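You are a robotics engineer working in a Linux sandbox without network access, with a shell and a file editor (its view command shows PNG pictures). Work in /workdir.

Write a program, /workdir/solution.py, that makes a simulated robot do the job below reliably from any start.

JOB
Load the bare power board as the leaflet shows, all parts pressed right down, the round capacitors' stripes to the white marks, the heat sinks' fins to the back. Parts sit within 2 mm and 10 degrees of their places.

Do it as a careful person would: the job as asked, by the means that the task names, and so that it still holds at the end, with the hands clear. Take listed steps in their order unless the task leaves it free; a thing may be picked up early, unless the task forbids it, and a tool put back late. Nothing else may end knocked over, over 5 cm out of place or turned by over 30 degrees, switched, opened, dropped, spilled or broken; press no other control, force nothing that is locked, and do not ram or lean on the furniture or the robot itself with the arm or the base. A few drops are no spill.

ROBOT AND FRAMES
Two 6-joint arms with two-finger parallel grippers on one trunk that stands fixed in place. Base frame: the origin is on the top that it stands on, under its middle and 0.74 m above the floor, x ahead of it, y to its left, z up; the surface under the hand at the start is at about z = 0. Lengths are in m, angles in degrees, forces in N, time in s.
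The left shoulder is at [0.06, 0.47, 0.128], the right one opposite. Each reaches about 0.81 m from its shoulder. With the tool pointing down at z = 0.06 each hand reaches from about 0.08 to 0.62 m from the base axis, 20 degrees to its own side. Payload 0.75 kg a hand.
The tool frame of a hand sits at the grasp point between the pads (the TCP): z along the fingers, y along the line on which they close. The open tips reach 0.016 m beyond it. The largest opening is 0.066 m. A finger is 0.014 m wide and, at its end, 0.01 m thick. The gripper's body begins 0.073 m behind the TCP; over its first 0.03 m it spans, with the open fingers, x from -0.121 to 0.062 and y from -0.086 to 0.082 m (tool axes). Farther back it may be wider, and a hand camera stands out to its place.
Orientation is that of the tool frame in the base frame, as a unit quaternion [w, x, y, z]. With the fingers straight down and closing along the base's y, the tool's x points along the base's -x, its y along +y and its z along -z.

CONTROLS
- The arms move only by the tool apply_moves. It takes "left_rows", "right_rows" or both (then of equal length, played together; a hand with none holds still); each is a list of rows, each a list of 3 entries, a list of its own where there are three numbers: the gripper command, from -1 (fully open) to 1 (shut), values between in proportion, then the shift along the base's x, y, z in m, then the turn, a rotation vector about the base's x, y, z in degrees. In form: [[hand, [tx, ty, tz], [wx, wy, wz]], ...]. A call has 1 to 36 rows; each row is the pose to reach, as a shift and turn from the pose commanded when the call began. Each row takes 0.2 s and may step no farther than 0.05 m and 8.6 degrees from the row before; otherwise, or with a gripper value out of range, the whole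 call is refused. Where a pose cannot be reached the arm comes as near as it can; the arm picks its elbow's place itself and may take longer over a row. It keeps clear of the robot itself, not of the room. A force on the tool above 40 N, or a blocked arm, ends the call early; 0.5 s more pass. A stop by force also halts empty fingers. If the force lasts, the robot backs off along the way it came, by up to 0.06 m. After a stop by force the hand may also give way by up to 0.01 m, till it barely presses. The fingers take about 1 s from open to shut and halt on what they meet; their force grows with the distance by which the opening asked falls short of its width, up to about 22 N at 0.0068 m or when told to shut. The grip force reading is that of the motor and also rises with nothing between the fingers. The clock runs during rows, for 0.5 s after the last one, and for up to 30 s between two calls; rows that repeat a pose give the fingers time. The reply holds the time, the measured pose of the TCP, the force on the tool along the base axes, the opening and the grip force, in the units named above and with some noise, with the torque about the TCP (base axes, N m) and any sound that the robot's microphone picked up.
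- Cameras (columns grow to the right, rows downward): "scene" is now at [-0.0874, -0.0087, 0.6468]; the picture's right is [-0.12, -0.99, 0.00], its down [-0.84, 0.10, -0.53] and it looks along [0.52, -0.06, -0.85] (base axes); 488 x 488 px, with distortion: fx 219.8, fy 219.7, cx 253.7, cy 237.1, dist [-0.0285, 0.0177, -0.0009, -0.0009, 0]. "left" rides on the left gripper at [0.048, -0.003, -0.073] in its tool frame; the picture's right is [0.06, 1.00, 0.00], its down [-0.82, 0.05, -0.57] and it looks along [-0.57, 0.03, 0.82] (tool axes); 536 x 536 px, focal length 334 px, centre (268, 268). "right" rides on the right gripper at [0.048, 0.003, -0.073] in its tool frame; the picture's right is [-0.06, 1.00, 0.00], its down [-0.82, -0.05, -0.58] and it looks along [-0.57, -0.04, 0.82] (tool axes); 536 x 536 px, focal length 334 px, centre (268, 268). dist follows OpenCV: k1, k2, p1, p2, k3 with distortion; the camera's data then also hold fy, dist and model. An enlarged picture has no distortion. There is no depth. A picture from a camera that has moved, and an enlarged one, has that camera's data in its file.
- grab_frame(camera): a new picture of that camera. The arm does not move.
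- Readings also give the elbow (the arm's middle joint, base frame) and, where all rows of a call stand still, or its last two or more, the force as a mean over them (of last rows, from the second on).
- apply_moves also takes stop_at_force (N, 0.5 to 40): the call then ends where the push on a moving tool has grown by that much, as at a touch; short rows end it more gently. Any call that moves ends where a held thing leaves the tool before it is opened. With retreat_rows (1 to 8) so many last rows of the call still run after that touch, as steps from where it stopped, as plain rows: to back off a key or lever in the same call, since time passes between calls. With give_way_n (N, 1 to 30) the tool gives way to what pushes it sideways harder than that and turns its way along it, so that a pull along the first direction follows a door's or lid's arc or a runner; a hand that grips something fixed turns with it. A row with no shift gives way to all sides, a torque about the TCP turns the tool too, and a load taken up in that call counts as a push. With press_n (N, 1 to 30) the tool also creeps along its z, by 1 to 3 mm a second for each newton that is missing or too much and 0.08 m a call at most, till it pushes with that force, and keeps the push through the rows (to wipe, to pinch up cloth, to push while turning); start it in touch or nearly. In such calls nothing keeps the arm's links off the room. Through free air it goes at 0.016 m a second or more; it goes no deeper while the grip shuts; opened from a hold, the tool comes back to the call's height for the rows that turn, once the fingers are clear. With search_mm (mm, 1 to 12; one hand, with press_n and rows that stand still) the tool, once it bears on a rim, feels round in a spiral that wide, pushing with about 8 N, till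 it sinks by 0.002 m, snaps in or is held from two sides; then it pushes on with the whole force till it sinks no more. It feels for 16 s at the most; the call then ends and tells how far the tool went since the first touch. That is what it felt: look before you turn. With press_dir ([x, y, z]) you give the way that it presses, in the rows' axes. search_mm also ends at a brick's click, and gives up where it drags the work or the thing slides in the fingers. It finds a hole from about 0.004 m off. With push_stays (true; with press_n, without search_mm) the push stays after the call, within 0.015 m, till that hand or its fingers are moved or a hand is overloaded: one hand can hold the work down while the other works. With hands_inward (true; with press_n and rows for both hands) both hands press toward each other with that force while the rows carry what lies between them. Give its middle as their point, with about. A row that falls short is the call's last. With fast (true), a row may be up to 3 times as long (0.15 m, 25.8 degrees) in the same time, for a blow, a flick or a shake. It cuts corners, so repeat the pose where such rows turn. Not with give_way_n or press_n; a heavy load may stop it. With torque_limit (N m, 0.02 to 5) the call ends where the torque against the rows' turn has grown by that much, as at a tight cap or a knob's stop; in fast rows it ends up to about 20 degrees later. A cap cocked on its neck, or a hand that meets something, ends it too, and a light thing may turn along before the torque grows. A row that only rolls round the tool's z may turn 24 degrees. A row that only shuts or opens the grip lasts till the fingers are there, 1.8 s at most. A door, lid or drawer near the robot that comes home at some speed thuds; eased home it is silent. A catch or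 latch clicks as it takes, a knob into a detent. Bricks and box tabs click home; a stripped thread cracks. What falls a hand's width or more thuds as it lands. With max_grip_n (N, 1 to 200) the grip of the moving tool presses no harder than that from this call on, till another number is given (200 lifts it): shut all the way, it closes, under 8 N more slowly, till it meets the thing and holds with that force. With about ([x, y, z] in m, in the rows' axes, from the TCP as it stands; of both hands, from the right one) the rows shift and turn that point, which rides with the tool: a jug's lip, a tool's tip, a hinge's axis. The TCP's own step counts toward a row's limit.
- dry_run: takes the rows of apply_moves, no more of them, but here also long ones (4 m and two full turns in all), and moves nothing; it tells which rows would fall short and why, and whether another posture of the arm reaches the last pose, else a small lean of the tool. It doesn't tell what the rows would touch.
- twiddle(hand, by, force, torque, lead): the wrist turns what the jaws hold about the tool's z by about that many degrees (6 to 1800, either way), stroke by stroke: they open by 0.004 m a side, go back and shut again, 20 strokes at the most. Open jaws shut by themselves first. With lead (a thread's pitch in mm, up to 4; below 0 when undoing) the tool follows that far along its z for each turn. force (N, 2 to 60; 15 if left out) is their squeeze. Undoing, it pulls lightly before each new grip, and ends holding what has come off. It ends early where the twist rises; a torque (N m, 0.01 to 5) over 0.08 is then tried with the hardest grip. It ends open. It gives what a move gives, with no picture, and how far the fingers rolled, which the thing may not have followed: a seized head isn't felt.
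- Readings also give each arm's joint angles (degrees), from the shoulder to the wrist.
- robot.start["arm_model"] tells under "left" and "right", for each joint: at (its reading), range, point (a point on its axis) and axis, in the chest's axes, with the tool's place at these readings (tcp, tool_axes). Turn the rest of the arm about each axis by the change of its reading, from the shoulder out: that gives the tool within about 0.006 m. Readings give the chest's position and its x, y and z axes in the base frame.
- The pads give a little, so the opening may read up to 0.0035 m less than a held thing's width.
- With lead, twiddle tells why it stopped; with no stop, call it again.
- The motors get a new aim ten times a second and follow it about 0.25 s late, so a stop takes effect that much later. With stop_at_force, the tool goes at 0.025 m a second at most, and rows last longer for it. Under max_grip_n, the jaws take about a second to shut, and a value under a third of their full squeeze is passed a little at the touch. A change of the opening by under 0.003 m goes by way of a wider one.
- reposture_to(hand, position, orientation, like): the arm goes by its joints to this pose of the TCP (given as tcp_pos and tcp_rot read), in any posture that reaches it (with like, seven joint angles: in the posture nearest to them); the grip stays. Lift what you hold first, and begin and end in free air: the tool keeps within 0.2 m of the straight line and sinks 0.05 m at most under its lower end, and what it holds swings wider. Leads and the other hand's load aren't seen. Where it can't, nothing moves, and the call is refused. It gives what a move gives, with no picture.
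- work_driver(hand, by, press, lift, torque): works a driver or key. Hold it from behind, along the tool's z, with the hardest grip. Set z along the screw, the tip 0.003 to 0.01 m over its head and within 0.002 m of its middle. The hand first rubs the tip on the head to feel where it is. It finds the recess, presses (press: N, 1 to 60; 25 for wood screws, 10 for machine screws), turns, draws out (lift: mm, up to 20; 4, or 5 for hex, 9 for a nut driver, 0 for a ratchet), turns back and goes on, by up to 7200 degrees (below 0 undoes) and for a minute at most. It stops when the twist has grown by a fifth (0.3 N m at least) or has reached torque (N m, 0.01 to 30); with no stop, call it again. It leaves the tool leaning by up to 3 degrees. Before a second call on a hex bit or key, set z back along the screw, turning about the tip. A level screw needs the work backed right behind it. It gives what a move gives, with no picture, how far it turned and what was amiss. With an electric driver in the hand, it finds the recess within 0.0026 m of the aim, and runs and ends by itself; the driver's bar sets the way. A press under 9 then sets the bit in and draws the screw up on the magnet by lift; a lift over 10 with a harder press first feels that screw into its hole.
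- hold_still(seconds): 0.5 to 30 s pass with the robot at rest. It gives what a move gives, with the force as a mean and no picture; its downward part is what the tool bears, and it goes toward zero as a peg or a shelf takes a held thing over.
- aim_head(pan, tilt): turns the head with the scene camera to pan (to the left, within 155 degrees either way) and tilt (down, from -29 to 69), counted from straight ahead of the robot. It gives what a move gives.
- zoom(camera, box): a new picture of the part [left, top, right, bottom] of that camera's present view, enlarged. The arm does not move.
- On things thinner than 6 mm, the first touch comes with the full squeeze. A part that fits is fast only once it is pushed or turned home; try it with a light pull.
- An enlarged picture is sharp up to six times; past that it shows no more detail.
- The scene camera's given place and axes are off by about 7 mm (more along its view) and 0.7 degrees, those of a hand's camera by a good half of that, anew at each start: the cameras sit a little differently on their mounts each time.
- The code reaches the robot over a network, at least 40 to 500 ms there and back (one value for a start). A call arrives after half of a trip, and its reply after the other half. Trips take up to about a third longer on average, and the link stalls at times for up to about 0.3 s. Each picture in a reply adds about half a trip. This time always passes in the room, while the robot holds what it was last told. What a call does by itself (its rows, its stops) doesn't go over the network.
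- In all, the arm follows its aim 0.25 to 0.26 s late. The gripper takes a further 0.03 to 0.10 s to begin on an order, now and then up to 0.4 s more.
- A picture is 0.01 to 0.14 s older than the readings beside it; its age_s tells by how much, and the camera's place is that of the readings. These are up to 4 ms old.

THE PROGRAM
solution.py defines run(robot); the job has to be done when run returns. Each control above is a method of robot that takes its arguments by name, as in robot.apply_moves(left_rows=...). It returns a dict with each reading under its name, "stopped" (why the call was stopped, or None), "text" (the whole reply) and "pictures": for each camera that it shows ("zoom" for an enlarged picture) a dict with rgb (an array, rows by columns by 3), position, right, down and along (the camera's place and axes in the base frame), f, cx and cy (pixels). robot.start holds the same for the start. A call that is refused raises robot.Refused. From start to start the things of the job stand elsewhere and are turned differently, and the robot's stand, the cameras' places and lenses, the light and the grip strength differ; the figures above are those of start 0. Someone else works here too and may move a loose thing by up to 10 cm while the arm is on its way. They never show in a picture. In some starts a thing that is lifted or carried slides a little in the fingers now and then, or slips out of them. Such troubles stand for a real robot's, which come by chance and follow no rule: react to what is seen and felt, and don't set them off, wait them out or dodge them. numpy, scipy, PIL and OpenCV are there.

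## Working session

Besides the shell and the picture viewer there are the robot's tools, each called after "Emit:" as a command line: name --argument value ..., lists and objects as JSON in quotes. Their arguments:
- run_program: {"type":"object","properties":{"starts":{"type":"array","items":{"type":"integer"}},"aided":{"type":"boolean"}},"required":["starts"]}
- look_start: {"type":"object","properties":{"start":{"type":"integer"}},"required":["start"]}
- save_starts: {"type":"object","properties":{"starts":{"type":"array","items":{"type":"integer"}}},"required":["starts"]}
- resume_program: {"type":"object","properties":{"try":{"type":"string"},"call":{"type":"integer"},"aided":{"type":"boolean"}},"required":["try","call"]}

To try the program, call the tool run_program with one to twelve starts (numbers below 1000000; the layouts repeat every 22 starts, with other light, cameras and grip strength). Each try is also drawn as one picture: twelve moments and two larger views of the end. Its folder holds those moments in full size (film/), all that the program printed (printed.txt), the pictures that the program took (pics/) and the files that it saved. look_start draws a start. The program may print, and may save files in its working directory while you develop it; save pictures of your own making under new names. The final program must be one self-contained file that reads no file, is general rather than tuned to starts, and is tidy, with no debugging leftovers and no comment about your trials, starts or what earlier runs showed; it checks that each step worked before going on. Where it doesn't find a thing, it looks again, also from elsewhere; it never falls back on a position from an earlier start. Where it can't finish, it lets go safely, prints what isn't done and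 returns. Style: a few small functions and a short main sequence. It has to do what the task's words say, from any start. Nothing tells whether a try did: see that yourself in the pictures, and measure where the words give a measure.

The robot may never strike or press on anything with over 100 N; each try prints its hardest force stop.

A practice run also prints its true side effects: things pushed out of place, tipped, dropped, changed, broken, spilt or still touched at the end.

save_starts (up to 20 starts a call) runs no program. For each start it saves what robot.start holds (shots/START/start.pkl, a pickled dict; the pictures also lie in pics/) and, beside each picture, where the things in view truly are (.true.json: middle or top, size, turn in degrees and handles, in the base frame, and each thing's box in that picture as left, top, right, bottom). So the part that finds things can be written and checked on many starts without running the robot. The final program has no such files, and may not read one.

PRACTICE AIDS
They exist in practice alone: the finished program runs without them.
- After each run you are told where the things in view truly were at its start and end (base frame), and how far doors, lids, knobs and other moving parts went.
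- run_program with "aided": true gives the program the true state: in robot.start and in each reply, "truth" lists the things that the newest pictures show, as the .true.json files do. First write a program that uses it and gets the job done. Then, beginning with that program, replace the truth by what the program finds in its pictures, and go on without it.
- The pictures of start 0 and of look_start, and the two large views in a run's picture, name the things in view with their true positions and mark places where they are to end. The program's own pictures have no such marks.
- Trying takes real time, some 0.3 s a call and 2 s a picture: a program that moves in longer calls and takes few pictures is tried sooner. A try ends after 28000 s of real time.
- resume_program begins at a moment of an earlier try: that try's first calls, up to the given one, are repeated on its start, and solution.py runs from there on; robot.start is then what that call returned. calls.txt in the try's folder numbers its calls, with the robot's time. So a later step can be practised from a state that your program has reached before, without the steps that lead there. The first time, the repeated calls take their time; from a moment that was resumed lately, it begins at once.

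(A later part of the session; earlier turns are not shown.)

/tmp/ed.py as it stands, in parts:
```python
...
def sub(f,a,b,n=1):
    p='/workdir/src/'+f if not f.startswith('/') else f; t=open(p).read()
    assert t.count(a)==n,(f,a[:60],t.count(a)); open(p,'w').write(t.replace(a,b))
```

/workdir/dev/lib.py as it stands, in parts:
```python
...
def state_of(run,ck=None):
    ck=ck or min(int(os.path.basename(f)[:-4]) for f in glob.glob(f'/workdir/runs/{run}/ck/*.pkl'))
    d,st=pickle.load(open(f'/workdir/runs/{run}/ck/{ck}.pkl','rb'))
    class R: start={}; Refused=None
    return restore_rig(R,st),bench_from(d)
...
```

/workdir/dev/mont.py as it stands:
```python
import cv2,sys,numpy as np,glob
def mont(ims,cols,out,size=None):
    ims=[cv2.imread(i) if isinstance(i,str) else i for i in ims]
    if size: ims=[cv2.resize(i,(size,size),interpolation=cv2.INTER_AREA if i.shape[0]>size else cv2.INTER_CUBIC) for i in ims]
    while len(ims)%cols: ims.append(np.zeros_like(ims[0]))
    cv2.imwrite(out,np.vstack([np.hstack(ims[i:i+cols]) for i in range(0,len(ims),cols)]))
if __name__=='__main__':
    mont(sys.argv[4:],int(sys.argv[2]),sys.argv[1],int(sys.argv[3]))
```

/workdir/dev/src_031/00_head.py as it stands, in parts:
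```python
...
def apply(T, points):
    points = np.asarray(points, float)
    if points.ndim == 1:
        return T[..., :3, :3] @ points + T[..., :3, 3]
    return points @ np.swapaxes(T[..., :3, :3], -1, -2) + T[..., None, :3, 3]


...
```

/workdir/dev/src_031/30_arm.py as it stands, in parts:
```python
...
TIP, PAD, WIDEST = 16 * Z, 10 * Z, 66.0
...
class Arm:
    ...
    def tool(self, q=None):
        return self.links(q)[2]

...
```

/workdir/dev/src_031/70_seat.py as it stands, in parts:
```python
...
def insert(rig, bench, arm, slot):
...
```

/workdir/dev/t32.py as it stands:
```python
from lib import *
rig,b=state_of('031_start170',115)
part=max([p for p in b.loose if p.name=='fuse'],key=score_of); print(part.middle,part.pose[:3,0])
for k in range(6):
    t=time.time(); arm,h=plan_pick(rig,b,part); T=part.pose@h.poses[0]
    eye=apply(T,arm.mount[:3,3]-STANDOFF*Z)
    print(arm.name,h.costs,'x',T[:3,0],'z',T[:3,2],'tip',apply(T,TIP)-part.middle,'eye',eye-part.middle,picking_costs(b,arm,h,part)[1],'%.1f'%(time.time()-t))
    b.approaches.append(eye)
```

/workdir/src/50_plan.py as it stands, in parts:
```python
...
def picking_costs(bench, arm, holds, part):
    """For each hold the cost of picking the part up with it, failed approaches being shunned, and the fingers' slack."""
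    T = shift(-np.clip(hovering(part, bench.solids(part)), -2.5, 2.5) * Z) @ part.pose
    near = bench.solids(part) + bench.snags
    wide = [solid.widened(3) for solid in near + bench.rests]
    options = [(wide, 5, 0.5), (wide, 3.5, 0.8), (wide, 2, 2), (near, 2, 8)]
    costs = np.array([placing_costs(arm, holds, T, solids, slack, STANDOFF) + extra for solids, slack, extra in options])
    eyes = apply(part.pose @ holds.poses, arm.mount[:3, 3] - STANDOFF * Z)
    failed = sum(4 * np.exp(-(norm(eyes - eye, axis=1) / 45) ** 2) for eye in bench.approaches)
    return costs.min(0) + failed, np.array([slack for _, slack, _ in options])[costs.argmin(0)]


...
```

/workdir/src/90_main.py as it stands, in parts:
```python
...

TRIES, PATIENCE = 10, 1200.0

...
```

Emit:
run_program --starts '[170,16,167,2,24,174,175]' --aided true

```text
start 170: the program ran to its end; ended at 286 s after 138 calls; force stops 0; side effects: none; picture: runs/032_start170/film.png
truly, at the start (base frame, m): bare power board middle [0.35, 0.015, 0.026], turned -90.0 degrees; main transformer middle [0.44, 0.474, 0.02], turned 30.0 degrees; standby transformer middle [0.527, -0.251, 0.01], turned 70.0 degrees; output capacitor middle [0.35, -0.2, 0.025], turned -90.0 degrees; output capacitor middle [0.309, -0.486, 0.008], turned 58.0 degrees; output capacitor middle [0.35, 0.315, 0.025], turned -90.0 degrees; line choke middle [0.203, 0.368, 0.016], turned 75.0 degrees; ring choke middle [0.158, -0.267, 0.007], turned 127.0 degrees; mains capacitor middle [0.445, -0.2, 0.022], turned -90.0 degrees; mains capacitor middle [0.14, -0.2, 0.006], turned 156.0 degrees; relay middle [0.282, -0.484, 0.011], turned -18.0 degrees; bridge rectifier middle [0.185, 0.303, 0.009],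 turned -43.0 degrees; mains header middle [0.541, 0.24, 0.005], turned 42.0 degrees; output header middle [0.508, -0.389, 0.012], turned 24.0 degrees; heat sink middle [0.447, 0.315, 0.028], turned -90.0 degrees; heat sink middle [0.181, -0.328, 0.013], turned -72.0 degrees
truly, at the end (base frame, m): bare power board middle [0.35, 0.015, 0.026], turned -90.0 degrees; main transformer middle [0.44, 0.474, 0.02], turned 30.0 degrees; standby transformer middle [0.527, -0.251, 0.01], turned 70.0 degrees; output capacitor middle [0.35, -0.2, 0.025], turned -90.0 degrees; output capacitor middle [0.309, -0.486, 0.008], turned 58.0 degrees; output capacitor middle [0.35, 0.315, 0.025], turned -90.0 degrees; line choke middle [0.203, 0.368, 0.016], turned 75.0 degrees; ring choke middle [0.158, -0.267, 0.007], turned 127.0 degrees; mains capacitor middle [0.445, -0.2, 0.022], turned -90.0 degrees; mains capacitor middle [0.14, -0.2, 0.006], turned 156.0 degrees; relay middle [0.282, -0.484, 0.011], turned -18.0 degrees; bridge rectifier middle [0.185, 0.303, 0.009], turned -43.0 degrees; output header middle [0.508, -0.389, 0.012], turned 24.0 degrees; heat sink middle [0.447, 0.315, 0.028], turned -90.0 degrees; heat sink middle [0.181, -0.328, 0.013], turned -72.0 degrees; reservoir capacitor middle [0.233, 0.163, 0.02], turned -172.0 degrees

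start 16: the program ran to its end; ended at 186 s after 100 calls; force stops 0; side effects: none; picture: runs/032_start16/film.png
truly, at the start (base frame, m): bare power board middle [0.35, 0.015, 0.026], turned -90.0 degrees; main transformer middle [0.44, 0.475, 0.02], turned 31.0 degrees; standby transformer middle [0.527, -0.251, 0.01], turned 70.0 degrees; output capacitor middle [0.35, -0.2, 0.025], turned -90.0 degrees; output capacitor middle [0.309, -0.486, 0.008], turned 58.0 degrees; output capacitor middle [0.35, 0.315, 0.025], turned -90.0 degrees; line choke middle [0.203, 0.368, 0.016], turned 75.0 degrees; ring choke middle [0.158, -0.267, 0.007], turned 127.0 degrees; mains capacitor middle [0.445, -0.2, 0.022], turned -90.0 degrees; mains capacitor middle [0.141, -0.2, 0.006], turned 156.0 degrees; relay middle [0.283, -0.484, 0.011], turned -18.0 degrees; bridge rectifier middle [0.185, 0.303, 0.009], turned -43.0 degrees; mains header middle [0.541, 0.241, 0.005], turned 43.0 degrees; output header middle [0.508, -0.389, 0.012], turned 24.0 degrees; reservoir capacitor middle [0.233, 0.163, 0.02], turned -172.0 degrees; reservoir capacitor middle [0.196, 0.439, 0.019], turned -90.0 degrees
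truly, at the end (base frame, m): bare power board middle [0.35, 0.015, 0.026], turned -90.0 degrees; main transformer middle [0.44, 0.475, 0.02], turned 31.0 degrees; standby transformer middle [0.527, -0.251, 0.01], turned 70.0 degrees; output capacitor middle [0.35, -0.2, 0.025], turned -90.0 degrees; output capacitor middle [0.309, -0.486, 0.008], turned 58.0 degrees; output capacitor middle [0.35, 0.315, 0.025], turned -90.0 degrees; line choke middle [0.203, 0.368, 0.016], turned 75.0 degrees; ring choke middle [0.158, -0.267, 0.007], turned 127.0 degrees; mains capacitor middle [0.445, -0.2, 0.022], turned -90.0 degrees; mains capacitor middle [0.141, -0.2, 0.006], turned 156.0 degrees; relay middle [0.283, -0.484, 0.011], turned -18.0 degrees; bridge rectifier middle [0.185, 0.303, 0.009], turned -43.0 degrees; mains header middle [0.541, 0.241, 0.005], turned 43.0 degrees; output header middle [0.508, -0.389, 0.012], turned 24.0 degrees; heat sink middle [0.447, 0.315, 0.028], turned -90.0 degrees; heat sink middle [0.181, -0.328, 0.013], turned -72.0 degrees

start 167: the program ran to its end; ended at 151 s after 79 calls; force stops 0; side effects: none; picture: runs/032_start167/film.png
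truly, at the start (base frame, m): bare power board middle [0.3, 0.065, 0.026], turned -90.0 degrees; main transformer middle [0.442, 0.351, 0.026], turned 175.0 degrees; standby transformer middle [0.373, -0.401, 0.012], turned -48.0 degrees; output capacitor middle [0.3, -0.15, 0.025], turned -90.0 degrees; output capacitor middle [0.258, -0.405, 0.015], turned 132.0 degrees; output capacitor middle [0.3, 0.365, 0.025], turned -90.0 degrees; line choke middle [0.152, 0.359, 0.016], turned -35.0 degrees; ring choke middle [0.269, -0.09, 0.02], turned -1.0 degrees; mains capacitor middle [0.355, -0.09, 0.015], turned 3.0 degrees; mains capacitor middle [0.108, -0.124, 0.006], turned 112.0 degrees; relay middle [0.205, -0.094, 0.018], turned 24.0 degrees; bridge rectifier middle [0.239, 0.233, 0.01], turned 85.0 degrees; mains header middle [0.077, 0.273, 0.005], turned -175.0 degrees; output header middle [0.179, -0.407, 0.005], turned -159.0 degrees; heat sink middle [0.473, 0.427, 0.008], turned -89.0 degrees; heat sink middle [0.114, -0.24, 0.012], turned 150.0 degrees
truly, at the end (base frame, m): bare power board middle [0.3, 0.065, 0.026], turned -90.0 degrees; main transformer middle [0.442, 0.351, 0.026], turned 175.0 degrees; standby transformer middle [0.373, -0.401, 0.012], turned -48.0 degrees; output capacitor middle [0.3, -0.15, 0.025], turned -90.0 degrees; output capacitor middle [0.258, -0.405, 0.015], turned 132.0 degrees; output capacitor middle [0.3, 0.365, 0.025], turned -90.0 degrees; line choke middle [0.152, 0.359, 0.016], turned -35.0 degrees; ring choke middle [0.269, -0.09, 0.019], turned -1.0 degrees; mains capacitor middle [0.355, -0.09, 0.015], turned 2.0 degrees; mains capacitor middle [0.108, -0.124, 0.006], turned 112.0 degrees; relay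 middle [0.205, -0.095, 0.018], turned 24.0 degrees; bridge rectifier middle [0.239, 0.233, 0.01], turned 85.0 degrees; mains header middle [0.077, 0.273, 0.005], turned -175.0 degrees; output header middle [0.179, -0.407, 0.005], turned -159.0 degrees; heat sink middle [0.473, 0.427, 0.008], turned -89.0 degrees; heat sink middle [0.114, -0.24, 0.012], turned 150.0 degrees

start 2: the program ran to its end; ended at 205 s after 101 calls; force stops 0; side effects: none; picture: runs/032_start2/film.png
truly, at the start (base frame, m): bare power board middle [0.35, 0.015, 0.026], turned -90.0 degrees; main transformer middle [0.37, 0.48, 0.021], turned -74.0 degrees; standby transformer middle [0.547, -0.36, 0.012], turned -9.0 degrees; output capacitor middle [0.35, -0.2, 0.025], turned -90.0 degrees; output capacitor middle [0.392, -0.432, 0.015], turned -71.0 degrees; output capacitor middle [0.35, 0.315, 0.025], turned -90.0 degrees; line choke middle [0.348, 0.177, 0.016], turned -172.0 degrees; ring choke middle [0.263, -0.46, 0.007], turned -78.0 degrees; mains capacitor middle [0.445, -0.2, 0.022], turned -90.0 degrees; mains capacitor middle [0.153, -0.217, 0.006], turned 74.0 degrees; relay middle [0.419, -0.423, 0.015], turned -110.0 degrees; bridge rectifier middle [0.499, 0.221, 0.01], turned -173.0 degrees; mains header middle [0.48, 0.159, 0.012], turned -29.0 degrees; output header middle [0.528, -0.254, 0.005], turned -167.0 degrees; heat sink middle [0.521, 0.317, 0.013], turned -144.0 degrees; heat sink middle [0.239, -0.324, 0.032], turned 18.0 degrees
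truly, at the end (base frame, m): bare power board middle [0.35, 0.015, 0.026], turned -90.0 degrees; main transformer middle [0.37, 0.48, 0.021], turned -74.0 degrees; standby transformer middle [0.547, -0.36, 0.012], turned -9.0 degrees; output capacitor middle [0.35, -0.2, 0.025], turned -90.0 degrees; output capacitor middle [0.392, -0.432, 0.015], turned -127.0 degrees; output capacitor middle [0.35, 0.315, 0.025], turned -90.0 degrees; line choke middle [0.348, 0.177, 0.016], turned -172.0 degrees; ring choke middle [0.263, -0.46, 0.007], turned -78.0 degrees; mains capacitor middle [0.445, -0.2, 0.022], turned -90.0 degrees; mains capacitor middle [0.153, -0.217, 0.006], turned 74.0 degrees; relay middle [0.419, -0.423, 0.015], turned -110.0 degrees; bridge rectifier middle [0.499, 0.221, 0.01], turned -173.0 degrees; mains header middle [0.481, 0.159, 0.012], turned -29.0 degrees; output header middle [0.528, -0.254, 0.005], turned -167.0 degrees; heat sink middle [0.522, 0.317, 0.013], turned -145.0 degrees; heat sink middle [0.236, -0.292, 0.028], turned 10.0 degrees

start 24: the program ran to its end; ended at 194 s after 100 calls; force stops 0; side effects: none; picture: runs/032_start24/film.png
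truly, at the start (base frame, m): bare power board middle [0.35, 0.015, 0.026], turned -90.0 degrees; main transformer middle [0.37, 0.48, 0.021], turned -74.0 degrees; standby transformer middle [0.547, -0.36, 0.012], turned -9.0 degrees; output capacitor middle [0.35, -0.2, 0.025], turned -90.0 degrees; output capacitor middle [0.391, -0.432, 0.015], turned -66.0 degrees; output capacitor middle [0.35, 0.315, 0.025], turned -90.0 degrees; line choke middle [0.348, 0.177, 0.016], turned -172.0 degrees; ring choke middle [0.263, -0.46, 0.007], turned -78.0 degrees; mains capacitor middle [0.445, -0.2, 0.022], turned -90.0 degrees; mains capacitor middle [0.153, -0.217, 0.006], turned 74.0 degrees; relay middle [0.419, -0.423, 0.015], turned -110.0 degrees; bridge rectifier middle [0.499, 0.221, 0.01], turned -173.0 degrees; mains header middle [0.48, 0.159, 0.012], turned -29.0 degrees; output header middle [0.528, -0.254, 0.005], turned -167.0 degrees; heat sink middle [0.521, 0.317, 0.013], turned -144.0 degrees; heat sink middle [0.239, -0.325, 0.031], turned 18.0 degrees
truly, at the end (base frame, m): bare power board middle [0.35, 0.015, 0.026], turned -90.0 degrees; main transformer middle [0.37, 0.48, 0.021], turned -74.0 degrees; standby transformer middle [0.547, -0.36, 0.012], turned -9.0 degrees; output capacitor middle [0.35, -0.2, 0.025], turned -90.0 degrees; output capacitor middle [0.392, -0.432, 0.015], turned -127.0 degrees; output capacitor middle [0.35, 0.315, 0.025], turned -90.0 degrees; line choke middle [0.348, 0.177, 0.016], turned -172.0 degrees; ring choke middle [0.263, -0.46, 0.007], turned -78.0 degrees; mains capacitor middle [0.445, -0.2, 0.022], turned -90.0 degrees; mains capacitor middle [0.153, -0.217, 0.006], turned 74.0 degrees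; relay middle [0.419, -0.423, 0.015], turned -110.0 degrees; bridge rectifier middle [0.499, 0.221, 0.01], turned -173.0 degrees; mains header middle [0.481, 0.159, 0.012], turned -29.0 degrees; output header middle [0.528, -0.254, 0.005], turned -167.0 degrees; heat sink middle [0.522, 0.317, 0.013], turned -145.0 degrees; heat sink middle [0.236, -0.291, 0.028], turned 6.0 degrees

start 174: the program ran to its end; ended at 262 s after 105 calls; force stops 0; side effects: none; picture: runs/032_start174/film.png
truly, at the start (base frame, m): bare power board middle [0.35, 0.115, 0.026], turned -90.0 degrees; main transformer middle [0.529, 0.414, 0.018], turned 77.0 degrees; standby transformer middle [0.169, -0.313, 0.012], turned -57.0 degrees; output capacitor middle [0.292, -0.053, 0.015], turned 38.0 degrees; output capacitor middle [0.35, -0.27, 0.025], turned -90.0 degrees; output capacitor middle [0.35, 0.415, 0.025], turned -90.0 degrees; line choke middle [0.492, 0.581, 0.009], turned -151.0 degrees; ring choke middle [0.173, -0.018, 0.007], turned -65.0 degrees; mains capacitor middle [0.445, -0.1, 0.022], turned -90.0 degrees; mains capacitor middle [0.185, -0.071, 0.015], turned 46.0 degrees; relay middle [0.122, -0.063, 0.011], turned 152.0 degrees; bridge rectifier middle [0.209, 0.129, 0.013], turned -59.0 degrees; mains header middle [0.249, 0.282, 0.012], turned 172.0 degrees; output header middle [0.546, -0.182, 0.005], turned 159.0 degrees; heat sink middle [0.447, 0.415, 0.028], turned -90.0 degrees; heat sink middle [0.169, -0.161, 0.012], turned 2.0 degrees
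truly, at the end (base frame, m): bare power board middle [0.35, 0.115, 0.026], turned -90.0 degrees; main transformer middle [0.529, 0.414, 0.018], turned 77.0 degrees; standby transformer middle [0.169, -0.313, 0.012], turned -57.0 degrees; output capacitor middle [0.292, -0.053, 0.015], turned 38.0 degrees; output capacitor middle [0.35, -0.27, 0.025], turned -90.0 degrees; output capacitor middle [0.35, 0.415, 0.025], turned -90.0 degrees; line choke middle [0.32, 0.211, 0.047], turned -90.0 degrees; ring choke middle [0.173, -0.018, 0.007], turned -65.0 degrees; mains capacitor middle [0.445, -0.1, 0.022], turned -90.0 degrees; mains capacitor middle [0.185, -0.071, 0.015], turned 46.0 degrees; relay middle [0.122, -0.063, 0.011], turned 152.0 degrees; bridge rectifier middle [0.209, 0.129, 0.013], turned -59.0 degrees; mains header middle [0.249, 0.282, 0.012], turned 172.0 degrees; output header middle [0.546, -0.182, 0.005], turned 159.0 degrees; heat sink middle [0.447, 0.415, 0.028], turned -90.0 degrees; heat sink middle [0.169, -0.161, 0.012], turned 2.0 degrees

start 175: the program ran to its end; ended at 204 s after 108 calls; force stops 0; side effects: none; picture: runs/032_start175/film.png
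truly, at the start (base frame, m): bare power board middle [0.35, 0.115, 0.026], turned -90.0 degrees; main transformer middle [0.54, 0.48, 0.017], turned 121.0 degrees; standby transformer middle [0.467, -0.374, 0.012], turned -63.0 degrees; output capacitor middle [0.35, -0.1, 0.025], turned -90.0 degrees; output capacitor middle [0.391, -0.347, 0.008], turned 23.0 degrees; line choke middle [0.391, 0.56, 0.016], turned 101.0 degrees; ring choke middle [0.163, 0.04, 0.007], turned -138.0 degrees; mains capacitor middle [0.537, -0.171, 0.006], turned -67.0 degrees; mains capacitor middle [0.255, -0.1, 0.022], turned -90.0 degrees; relay middle [0.156, -0.01, 0.01], turned 0.0 degrees; bridge rectifier middle [0.189, 0.094, 0.01], turned -88.0 degrees; mains header middle [0.474, 0.208, 0.012], turned 42.0 degrees; output header middle [0.498, -0.311, 0.012], turned -3.0 degrees; heat sink middle [0.516, 0.391, 0.013], turned 96.0 degrees; heat sink middle [0.29, -0.315, 0.021], turned 17.0 degrees; reservoir capacitor middle [0.212, 0.241, 0.02], turned -20.0 degrees
truly, at the end (base frame, m): bare power board middle [0.35, 0.115, 0.026], turned -90.0 degrees; main transformer middle [0.367, 0.107, 0.05], turned 90.0 degrees; standby transformer middle [0.467, -0.374, 0.012], turned -63.0 degrees; output capacitor middle [0.35, -0.1, 0.025], turned -90.0 degrees; output capacitor middle [0.391, -0.347, 0.008], turned 23.0 degrees; output capacitor middle [0.35, 0.415, 0.025], turned -90.0 degrees; ring choke middle [0.163, 0.04, 0.007], turned -138.0 degrees; mains capacitor middle [0.537, -0.171, 0.006], turned -67.0 degrees; mains capacitor middle [0.255, -0.1, 0.022], turned -90.0 degrees; relay middle [0.156, -0.01, 0.01], turned 0.0 degrees; bridge rectifier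 middle [0.189, 0.094, 0.01], turned -88.0 degrees; mains header middle [0.474, 0.208, 0.012], turned 42.0 degrees; output header middle [0.498, -0.311, 0.012], turned -3.0 degrees; heat sink middle [0.516, 0.391, 0.013], turned 96.0 degrees; heat sink middle [0.29, -0.315, 0.021], turned 17.0 degrees; reservoir capacitor middle [0.212, 0.241, 0.02], turned -20.0 degrees
```

```bash
cd /workdir; for s in 170 16 167 2 24 174 175; do echo "== $s"; sed -n '/checkpoint/,$p' runs/032_start$s/log.txt | grep -v "truth\| first \|print \|above\|down\|pushed\|overview" | cut -c1-130 | head -48; done
```

```text
== 170
42 88 checkpoint ==== filled 0 loose 1 cpu 18 rss 165 wall 05:48
46 100 examine fuse 43 0.60 at (374.1 191.1 10.9) moved (-0.1 0.0 0.2) (-174.1 -3.4 11.9)
46 100 room fuse (374.1 191.1 10.9)(89.9 3.8 -2.0) [384, 240]
48 112 again fuse 18 0.74 at (373.3 190.3 9.9) moved (-0.8 -0.8 -1.0) (-0.0 0.3 5.7)
52 116 reached (0.1 -0.5 -4.9) (4.5 -7.8 14.6)
the fingers did not get round the fuse; trying again
52 116 checkpoint ==== filled 0 loose 1 cpu 27 rss 179 wall 05:49
57 130 examine fuse 59 0.64 at (374.6 191.0 9.7) moved (0.8 0.1 -0.1) (93.7 -1.1 -6.0)
57 130 room fuse (374.6 191.0 9.7)(90.0 -0.3 1.8) [384, 240]
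there is no room to grasp the fuse; trying again
57 130 checkpoint ==== filled 0 loose 1 cpu 33 rss 190 wall 05:49
61 144 examine fuse 59 0.64 at (374.4 190.7 8.9) moved (-0.0 -0.3 -0.7) (168.2 -6.2 -15.0)
61 144 room fuse (374.4 190.7 8.9)(90.0 -0.4 2.0) [384, 240]
63 156 again fuse 33 0.68 at (374.7 190.7 8.9) moved (0.3 -0.1 0.0) (-0.0 0.3 0.6)
68 161 reached (-2.9 2.0 -5.8) (-0.6 0.2 11.6)
the fingers did not get round the fuse; trying again
68 161 checkpoint ==== filled 0 loose 1 cpu 40 rss 190 wall 05:50
74 176 examine fuse 67 0.74 at (374.8 190.1 9.4) moved (0.3 -0.1 -1.0) (0.9 122.9 128.5)
74 176 room fuse (374.8 190.1 9.4)(1.8 -126.3 -126.3) [384, 240]
76 182 again fuse -2 0.32 at (374.8 190.0 9.6) moved (-0.0 -0.1 0.1) (0.0 -0.1 -0.1)
the fuse has moved or is hidden; trying again
76 182 checkpoint ==== filled 0 loose 1 cpu 46 rss 196 wall 05:50
81 197 examine fuse 48 0.59 at (375.1 190.0 11.3) moved (1.3 0.9 4.4) (6.7 -2.7 0.3)
81 197 room fuse (375.1 190.0 11.3)(3.3 -126.8 -126.8) [384, 240]
83 204 again fuse 26 0.64 at (374.4 190.0 11.3) moved (-0.6 -0.0 -0.0) (0.1 -0.0 0.1)
86 207 reached (-0.6 0.4 0.9) (-4.7 3.1 1.8)
87 208 touched (375.3 192.8 23.1) (1.9 -1.0 6.3)
88 209 touched (375.3 192.8 23.1) (0.3 2.8 9.0)
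89 210 pinch fuse 29.10 6.30 (1.3 -0.6 -3.7)(0.1 -0.1 -0.0)
91 212 inspect fuse 31 0.72 at (-5.7 -0.0 16.1) moved (-2.1 -0.0 4.8) (-0.3 21.7 0.3)
91 212 other way fuse 31 0.72 at (-5.7 -0.0 16.1) moved (-2.1 -0.0 4.8) (-0.3 21.7 0.3)
99 235 examine fuse 59 0.69 at (226.7 -6.1 10.8) moved (0.0 -0.3 -0.1) (-0.9 159.4 -2.8)
99 235 pick fuse 10.21 left (0.0 1.0 -0.0) (0.0 0.0 1.0) (0.0 -1.0 0.0) (0.0 4.2 -0.0)
101 243 again fuse 34 0.74 at (227.7 -5.4 10.6) moved (1.0 0.7 -0.3) (0.3 -0.0 0.1)
105 248 reached (-0.4 0.3 0.6) (3.4 -11.7 -2.1)
106 249 touched (228.1 -6.1 21.6) (-1.6 3.9 8.2)
107 250 pinch fuse 5.00 6.30 (0.4 -1.4 -3.2)(-0.1 0.0 0.2)
109 251 inspect fuse 33 0.82 at (-0.6 -0.2 10.4) moved (-1.0 -0.2 -0.6) (0.0 2.1 0.1)
112 254 inspect fuse 29 0.79 at (-0.6 -0.2 10.4) moved (0.0 -0.0 -0.0) (-0.0 -0.0 -0.0)
124 267 heard heard: snap 1
127 270 seated fuse 33 0.76 at (291.4 70.9 44.4) moved (0.3 -0.0 1.7) (-0.3 -0.0 0.0)
132 278 top press left (-0.4 -1.0 -0.4) (-0.2 -0.7 5.5) (-0.0 0.0)
133 279 top press left (-0.4 -1.0 -0.8) (-3.0 3.9 8.6) (-0.0 0.0)
134 280 top press left (-0.4 -1.0 -0.8) (-2.4 4.5 9.1) (-0.0 0.0)
137 283 seated fuse 36 0.77 at (290.8 71.2 43.5) moved (0.1 -0.0 0.9) (-0.0 -0.1 0.1)
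RESULT fuse True 283 195
== 16
41 88 checkpoint ==== filled 0 loose 1 cpu 19 rss 166 wall 05:49
45 99 examine fuse 55 0.67 at (372.2 191.3 10.9) moved (-0.9 0.5 1.4) (-7.7 -2.0 2.7)
45 99 room fuse (372.2 191.3 10.9)(1.1 -125.6 -125.5) [384, 240]
47 108 again fuse 31 0.67 at (371.9 190.9 11.0) moved (-0.3 -0.4 0.1) (-0.0 -0.1 -0.5)
52 113 reached (0.1 0.1 -0.5) (1.2 -0.3 0.2)
53 114 touched (372.1 185.8 23.7) (-0.9 2.4 6.8)
54 115 touched (372.3 185.9 23.6) (0.8 0.4 9.8)
55 116 pinch fuse 29.00 6.30 (-0.4 0.0 -1.4)(-0.2 -0.3 0.0)
57 118 inspect fuse 29 0.61 at (3.9 -0.2 14.3) moved (-0.6 -0.2 1.7) (-0.3 -0.2 0.5)
65 138 examine fuse 66 0.74 at (225.3 -4.5 10.0) moved (0.0 0.7 -0.8) (2.1 1.4 -0.4)
65 138 pick fuse 5.23 left (-0.1 1.0 -0.0) (0.0 0.0 1.0) (0.0 -1.0 0.0) (0.0 4.2 -0.0)
67 146 again fuse 34 0.74 at (224.3 -3.5 10.0) moved (-1.0 1.0 -0.0) (-0.0 -0.1 -1.4)
69 149 reached (0.3 -0.3 -0.4) (2.0 -2.9 8.6)
70 150 touched (225.0 -2.6 23.8) (1.8 -4.2 12.3)
71 151 pinch fuse 5.30 6.30 (0.6 1.1 -0.3)(0.2 0.2 -0.1)
73 153 inspect fuse 28 0.76 at (-0.7 -0.3 12.9) moved (-1.3 -0.3 -1.1) (0.0 6.6 -0.3)
76 156 inspect fuse 29 0.80 at (-0.5 -0.3 12.1) moved (0.2 -0.1 -0.8) (0.1 -0.4 0.4)
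84 165 heard heard: snap 1
87 168 seated fuse 37 0.80 at (287.4 70.9 43.9) moved (0.1 -0.1 0.9) (0.1 -0.0 -0.0)
94 177 top press left (0.5 -0.6 0.4) (2.1 -5.0 7.6) (-0.0 0.0)
95 178 top press left (0.7 -0.7 0.2) (1.7 -5.1 12.6) (-0.0 0.0)
96 180 top press left (0.7 -0.7 0.2) (1.0 -3.0 12.6) (-0.0 0.0)
99 182 seated fuse 31 0.69 at (288.2 71.3 43.0) moved (0.0 0.0 -0.2) (-0.1 -0.1 -0.0)
RESULT fuse True 182 94
== 167
40 87 checkpoint ==== filled 0 loose 1 cpu 18 rss 173 wall 05:48
44 101 examine fuse 71 0.75 at (433.7 167.1 9.1) moved (-0.3 -0.4 -0.2) (-80.0 -69.9 6.6)
44 101 pick fuse 5.57 left (-0.0 1.0 0.0) (0.0 -0.0 -1.0) (0.0 -1.0 0.0) (-0.0 4.3 0.0)
46 106 again fuse 38 0.77 at (434.2 167.5 8.9) moved (0.5 0.4 -0.2) (0.1 -0.0 0.0)
49 109 reached (-0.1 0.6 0.2) (4.5 -3.6 -3.4)
50 110 touched (434.5 166.4 21.2) (-0.7 1.4 7.9)
51 112 pinch fuse 5.20 6.30 (1.0 -1.2 -1.8)(0.1 0.1 -0.1)
53 113 inspect fuse 32 0.79 at (0.2 0.2 11.4) moved (-0.8 0.2 -1.1) (-0.0 3.1 -0.3)
56 117 inspect fuse 34 0.83 at (0.4 0.1 10.8) moved (0.1 -0.1 -0.5) (0.0 0.8 0.1)
64 131 heard heard: snap 1
66 132 felt (0.3 1.3 -0.6)(-0.5 0.3 0.4) off 1.4 -0.6 F (-0.7 1.5 -0.7) w 5.2
69 136 seated fuse 32 0.73 at (232.3 121.7 44.4) moved (0.0 -0.0 1.3) (0.3 0.0 -0.1)
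75 144 top press left (-0.3 1.0 -2.0) (1.3 -4.6 8.0) (-0.0 0.0)
78 146 seated fuse 34 0.74 at (232.4 121.4 43.2) moved (0.1 -0.1 0.1) (0.1 -0.2 0.1)
RESULT fuse True 146 60
== 2
41 86 checkpoint ==== filled 0 loose 1 cpu 18 rss 168 wall 05:49
45 101 examine fuse 64 0.64 at (505.4 99.1 10.3) moved (0.5 -0.1 -0.6) (-18.1 174.5 7.1)
45 101 room fuse (505.4 99.1 10.3)(71.2 -66.4 -66.7) [384, 240]
48 113 again fuse 32 0.65 at (505.2 99.0 10.3) moved (-0.2 -0.1 0.0) (0.0 -0.0 -0.1)
50 116 reached (0.3 0.4 -0.2) (-9.0 7.3 1.3)
51 117 touched (507.2 97.5 24.6) (1.8 -1.7 7.0)
52 118 pinch fuse 28.80 6.30 (-1.1 0.1 -1.6)(0.0 -0.2 -0.2)
54 120 inspect fuse 38 0.79 at (-6.6 -0.2 14.6) moved (-0.4 -0.2 1.5) (0.5 1.1 0.1)
63 149 examine fuse 70 0.74 at (222.1 -26.9 9.7) moved (-0.1 0.6 -0.9) (3.0 -12.5 -0.1)
63 149 pick fuse 5.36 left (-0.0 1.0 0.0) (0.0 0.0 1.0) (0.0 -1.0 0.0) (0.0 4.2 -0.0)
66 162 again fuse 36 0.75 at (222.1 -27.0 9.7) moved (0.1 -0.0 0.0) (0.2 0.0 0.1)
68 164 reached (-0.3 0.5 -0.5) (1.1 -2.0 2.9)
69 166 touched (222.5 -27.0 23.3) (-0.3 0.6 8.5)
70 167 pinch fuse 5.30 6.30 (0.4 1.3 -0.2)(0.1 0.1 -0.4)
72 169 inspect fuse 27 0.76 at (0.4 -0.3 13.2) moved (-0.0 -0.3 -0.9) (-0.0 0.4 -0.1)
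75 171 inspect fuse 27 0.78 at (0.7 -0.4 12.6) moved (0.3 -0.1 -0.6) (0.0 0.6 -0.0)
87 185 heard heard: snap 1
90 188 seated fuse 36 0.76 at (284.3 68.2 43.2) moved (0.2 -0.0 0.2) (0.3 -0.0 0.1)
95 195 top press left (0.4 -0.9 0.2) (-0.4 0.1 6.1) (-0.0 0.0)
96 196 top press left (0.4 -0.9 0.0) (-1.3 3.3 9.5) (-0.0 0.0)
97 198 top press left (0.4 -0.9 0.0) (-3.0 3.4 9.1) (-0.0 0.0)
100 201 seated fuse 33 0.70 at (284.3 68.3 42.2) moved (-0.1 0.1 -0.8) (-0.0 -0.0 -0.1)
RESULT fuse True 201 115
== 24
40 84 checkpoint ==== filled 0 loose 1 cpu 18 rss 170 wall 05:49
44 97 examine fuse 73 0.77 at (505.9 98.8 9.5) moved (0.7 -1.0 -1.3) (1.7 -29.0 -1.8)
44 97 room fuse (505.9 98.8 9.5)(68.7 71.8 74.5) [384, 240]
46 108 again fuse 34 0.68 at (505.9 99.1 9.5) moved (-0.0 0.2 -0.0) (-0.2 0.0 -1.1)
52 114 reached (0.6 0.3 -0.7) (-7.3 7.7 0.2)
53 115 touched (507.5 98.5 24.0) (-3.3 2.9 5.7)
54 116 touched (507.6 98.6 23.6) (-5.7 3.6 6.3)
55 117 touched (507.6 98.6 23.6) (-4.6 5.0 6.9)
56 118 pinch fuse 28.80 6.30 (-0.8 1.3 -0.7)(-0.0 -0.1 0.2)
58 120 inspect fuse 34 0.64 at (-6.6 -0.4 13.3) moved (-0.8 -0.4 -0.3) (-0.5 1.0 0.9)
66 142 examine fuse 69 0.74 at (221.8 -28.4 9.9) moved (-0.0 0.2 -0.8) (9.0 -165.0 4.1)
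66 142 pick fuse 5.44 left (-0.0 1.0 -0.0) (0.0 0.0 1.0) (0.0 -1.0 0.0) (0.0 4.2 -0.0)
69 155 again fuse 36 0.75 at (221.6 -28.2 9.9) moved (-0.2 0.2 -0.1) (0.0 0.0 0.0)
72 159 reached (-0.3 -0.0 -0.5) (0.6 -2.8 3.1)
73 160 touched (221.6 -28.4 23.1) (1.5 -3.5 9.6)
74 161 pinch fuse 5.30 6.30 (0.1 0.1 -0.9)(-0.1 -0.1 -0.2)
76 163 inspect fuse 25 0.72 at (0.7 -0.4 12.8) moved (0.6 -0.4 -0.6) (-0.1 2.9 -0.2)
79 166 inspect fuse 25 0.76 at (1.0 -0.5 12.2) moved (0.3 -0.1 -0.6) (-0.0 0.8 0.1)
86 174 heard heard: snap 1
89 177 seated fuse 36 0.79 at (284.7 68.2 44.9) moved (0.1 -0.0 1.6) (0.5 -0.0 0.0)
94 185 top press left (0.5 -0.8 0.1) (1.8 -3.5 7.3) (-0.0 0.0)
95 186 top press left (0.5 -0.9 -0.1) (1.5 -4.1 9.2) (-0.0 0.0)
96 187 top press left (0.4 -0.8 -0.2) (1.1 -3.5 10.6) (-0.0 0.0)
99 190 seated fuse 34 0.73 at (284.3 68.2 43.8) moved (-0.1 0.0 0.6) (-0.0 -0.1 0.1)
RESULT fuse True 190 107
== 174
40 99 checkpoint ==== filled 0 loose 1 cpu 19 rss 166 wall 05:49
44 113 examine line choke 218 0.76 at (485.1 587.9 9.8) moved (-0.1 -0.2 0.4) (89.1 -156.0 6.2)
44 113 pick line choke 11.92 left (-0.0 -1.0 -0.0) (1.0 -0.0 0.0) (0.0 0.7 -0.7) (-0.0 -1.8 20.0)
46 125 again line choke -109 0.05 at (485.0 588.0 9.5) moved (-0.1 0.1 -0.3) (0.1 0.0 0.0)
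the line choke has moved or is hidden; trying again
46 125 checkpoint ==== filled 0 loose 1 cpu 31 rss 197 wall 05:50
51 138 examine line choke 207 0.77 at (484.9 588.0 10.1) moved (-0.1 0.3 0.3) (0.5 -0.6 0.3)
51 138 pick line choke 14.04 left (0.0 -1.0 -0.0) (1.0 -0.0 0.0) (0.0 1.0 -0.0) (-0.0 -2.0 24.5)
53 147 again line choke 111 0.81 at (484.8 588.0 10.1) moved (-0.1 -0.1 -0.0) (-0.0 0.3 -0.0)
55 152 reached (-0.2 -0.0 0.2) (0.5 0.5 3.0)
56 153 pinch line choke 24.60 26.00 (0.3 0.4 -0.6)(-0.2 0.2 0.1)
58 155 inspect line choke 103 0.83 at (-12.3 -0.4 11.9) moved (-0.7 -0.4 0.5) (0.1 -0.0 -0.3)
58 155 pass 10.15 (1.0 -0.0 0.0) (-0.0 -1.0 0.3) (-0.0 -0.6 4.4)
62 178 inspect line choke 88 0.76 at (-12.2 -0.5 11.9) moved (0.1 -0.0 -0.1) (0.1 0.9 -0.1)
63 178 again line choke 110 0.84 at (259.2 -240.2 227.7) moved (0.5 1.0 -0.2) (0.7 -0.1 0.3)
65 184 reached (0.5 -0.4 0.0) (6.6 -0.9 -3.5)
66 185 pinch line choke 25.40 26.00 (-0.9 0.2 -0.3)(0.2 0.1 0.1)
69 189 inspect line choke 81 0.81 at (-8.7 0.1 12.1) moved (0.1 0.1 0.9) (0.2 0.1 0.2)
69 189 pass 3.76 (-0.0 -1.0 0.0) (-0.0 0.0 -1.0) (-0.0 0.0 10.5)
73 207 inspect line choke 70 0.76 at (-8.9 0.1 12.4) moved (-0.2 -0.0 0.2) (-0.2 -0.5 -0.0)
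74 207 again line choke 77 0.77 at (344.6 161.3 133.8) moved (-0.7 -0.6 0.3) (0.1 -0.5 -0.5)
76 213 reached (-0.7 0.7 0.9) (10.7 -4.0 -1.7)
77 214 pinch line choke 16.90 17.39 (0.9 1.3 -0.8)(-0.4 0.0 -0.3)
80 218 inspect line choke 75 0.75 at (2.0 -0.5 7.0) moved (1.1 -0.5 -0.2) (0.0 0.6 -0.5)
83 225 inspect line choke 70 0.72 at (2.0 -0.6 7.0) moved (0.0 -0.0 -0.1) (-0.2 -0.0 0.0)
91 237 inspect line choke 74 0.74 at (2.1 -0.6 6.7) moved (0.2 0.0 -0.2) (-0.2 -0.0 0.2)
91 237 seen (-0.9 0.2 0.1)(-0.1 0.2 -0.1) off 1.0 0.1 F (0.0 -0.3 6.4) w 16.9
94 242 seated line choke 84 0.76 at (314.8 215.2 48.1) moved (-0.2 0.2 -1.4) (1.4 -0.2 0.1)
99 252 top press left (-0.0 0.0 -0.2) (2.1 -1.1 10.2) (-0.0 0.0)
100 254 top press left (-0.1 -0.1 -0.1) (0.6 -1.2 11.9) (-0.0 0.0)
101 255 top press left (-0.1 0.0 -0.1) (0.8 -1.1 12.0) (-0.0 0.0)
104 258 seated line choke 78 0.73 at (315.2 215.4 49.1) moved (-0.0 0.3 -0.4) (-0.2 0.5 -0.1)
RESULT line choke True 258 159
== 175
42 88 checkpoint ==== filled 0 loose 1 cpu 18 rss 168 wall 05:49
45 91 spot main transformer -93 0.19 at (246.0 -114.8 17.3) moved (0.0 -0.0 0.0) (-0.0 -0.0 -0.0)
58 112 spot main transformer -73 0.23 at (268.9 -99.6 20.5) moved (0.0 -0.0 0.0) (0.0 -0.0 0.0)
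61 117 spot main transformer -53 0.23 at (529.4 -167.8 18.7) moved (-0.0 0.0 -0.0) (0.0 0.0 0.0)
66 125 spot main transformer -106 0.22 at (270.8 72.5 49.2) moved (0.0 0.0 -0.0) (-0.0 0.0 0.0)
75 140 spot main transformer 158 0.76 at (540.4 481.5 21.5) moved (-0.0 0.0 -0.0) (-0.0 -0.0 0.0)
79 153 examine main transformer 246 0.65 at (540.5 481.6 19.7) moved (0.4 -0.2 -0.6) (0.8 0.8 0.0)
79 153 pick main transformer 1.53 left (0.0 0.0 1.0) (-0.0 -1.0 0.0) (-0.0 0.0 -1.0) (0.0 0.0 16.0)
81 164 again main transformer 127 0.74 at (540.4 481.7 19.6) moved (-0.0 0.1 -0.0) (-0.6 -0.6 0.0)
83 168 reached (-0.7 0.4 0.3) (0.8 -0.7 3.4)
84 169 pinch main transformer 29.70 30.00 (0.8 -0.6 -0.4)(0.1 0.0 -0.0)
86 171 inspect main transformer 119 0.75 at (1.0 -0.3 10.0) moved (0.2 -0.3 -0.6) (0.1 0.1 -0.3)
89 177 inspect main transformer 109 0.74 at (1.0 -0.3 9.9) moved (-0.1 0.0 -0.1) (-0.1 -0.3 -0.0)
94 184 inspect main transformer 114 0.76 at (1.0 -0.3 9.9) moved (0.0 -0.0 0.0) (0.0 0.0 0.0)
94 184 seen (0.4 -0.3 1.1)(-0.1 -0.0 0.1) off 0.5 1.1 F (1.5 -1.7 7.1) w 29.7
97 188 seated main transformer 126 0.78 at (368.2 108.4 52.8) moved (-0.2 0.0 1.2) (-1.2 -0.0 0.1)
102 196 top press left (0.4 -0.1 -0.3) (-2.3 2.2 7.8) (-0.0 0.0)
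103 197 top press left (0.4 -0.1 -0.3) (-1.2 2.0 10.0) (-0.0 0.0)
104 198 top press left (0.4 -0.1 -0.3) (-2.2 2.7 10.4) (-0.0 0.0)
107 200 seated main transformer 145 0.80 at (367.9 108.1 52.6) moved (-0.6 -0.0 0.8) (0.2 0.0 0.1)
RESULT main transformer True 200 113
```

```bash
cd /workdir/dev; python3 show.py 400 5 032s170:48 032s170:63 032s170:76 032s170:83 032s16:47; cat > t33.py <<'E'
from lib import *
for run,ck in (('032_start170',52),('032_start170',68),('032_start170',76)):
    rig,b=state_of(run,ck); a=rig.arms[0]; T=a.tool()
    print(ck,'foam edge',b.foams[1].corners[:,1].min(),'tip',apply(T,TIP),'x',T[:3,0],'z',T[:3,2],'open',a.opening,'corners',apply(T,[(7,0,16),(-7,0,16)]).ravel())
E
python3 t33.py; grep -n "truth\|furniture" ../runs/032_start170/log.txt | head; grep -n "truth\|furniture" ../runs/032_start16/log.txt | head -4
```

```text
52 foam edge 195.68292836487527 tip [374.1  187.32  14.16] x [ 0.08 -0.87 -0.49] z [-0.05  0.49 -0.87] open 40.35588459819053 corners [374.64 181.26  10.71 373.56 193.39  17.62]
68 foam edge 195.68292836487527 tip [376.79 182.75  11.79] x [-0.01  1.   -0.01] z [ 0.01 -0.01 -1.  ] open 34.186280122861945 corners [376.73 189.75  11.7  376.85 175.76  11.87]
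76 foam edge 195.68292836487527 tip [376.08 212.81  57.95] x [ 0.    0.87 -0.5 ] z [ 0.   -0.5  -0.87] open 66.0 corners [376.09 218.87  54.46 376.07 206.74  61.45]
6:42 88 furniture (360.1 15.7) 0
4:41 88 furniture (358.6 16.0) 1
```

View /tmp/m.png

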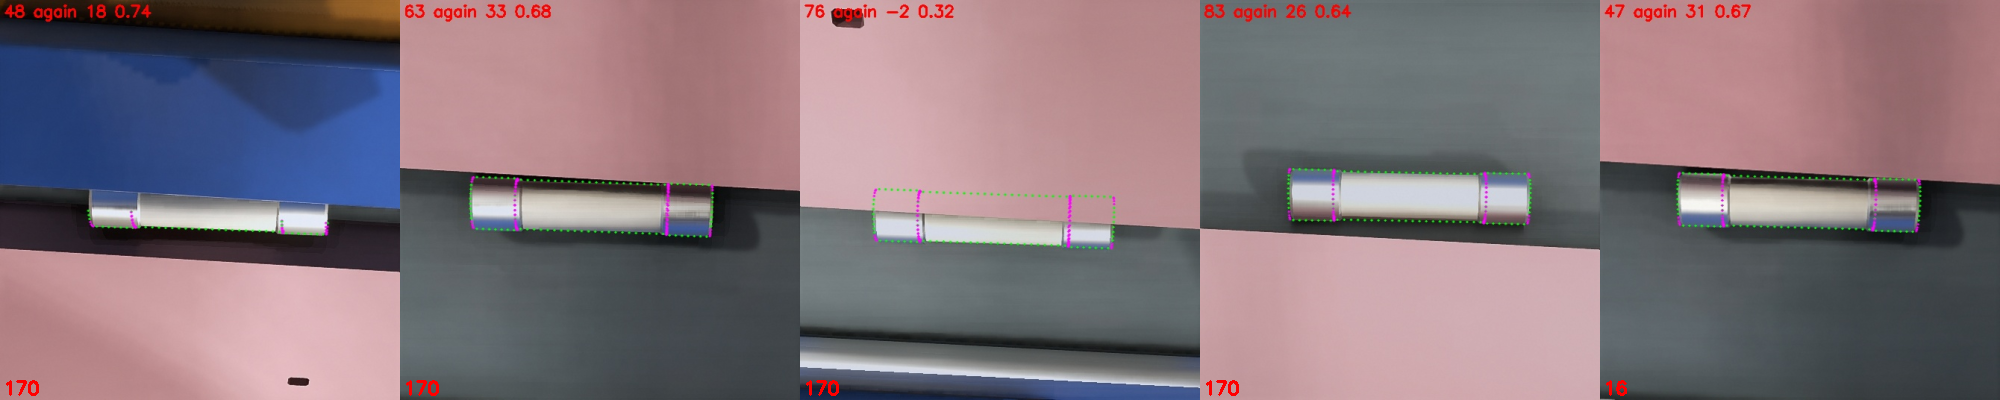

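```bash
cd /workdir; python3 - <<'E'
import sys; sys.path.insert(0,'/tmp')
from ed import sub
sub('50_plan.py','(wide, 2, 2), (near, 2, 8)]','(wide, 2, 2), (near, 5, 6), (near, 2, 8)]')
sub('90_main.py','TRIES, PATIENCE = 10, 1200.0','TRIES, PATIENCE = 14, 1500.0')
E
cd dev; python3 t32.py | cut -c1-150 | head -4; timeout 300 python3 sim.py 3 0.02 2>&1 | tail -5; cd ..; python3 dev/build.py dev/harness.py; rm -rf dev/src_033; cp -r src dev/src_033; df -h /workdir | tail -1
```

```text
[375.02 190.48  10.17] [ 1.    0.02 -0.05]
left [14.25] x [-0.  1.  0.] z [ 0. -0. -1.] tip [ 0.   -5.   -2.46] eye [  1.52  50.44 149.49] [5.] 2.4
left [14.49] x [ 0. -1. -0.] z [ 0. -0. -1.] tip [ 0.   -5.   -2.46] eye [ -1.52 -60.44 149.49] [5.] 0.5
left [16.5] x [-0.    0.97 -0.26] z [ 0.   -0.26 -0.97] tip [ 0.   -5.35 -0.65] eye [  1.52  87.53 131.77] [5.] 0.6
the fuse cannot be passed on; trying again
all parts are seated
sim time 1140 calls 622 cpu 114
2513 lines
/dev/vda        252G   11G   71G  13% /
```

```bash
cd /workdir; rm -f STOP; (nohup sh -c 'sleep 7000; touch /workdir/STOP' >/dev/null 2>&1 &)
```

```text
(no output)
```

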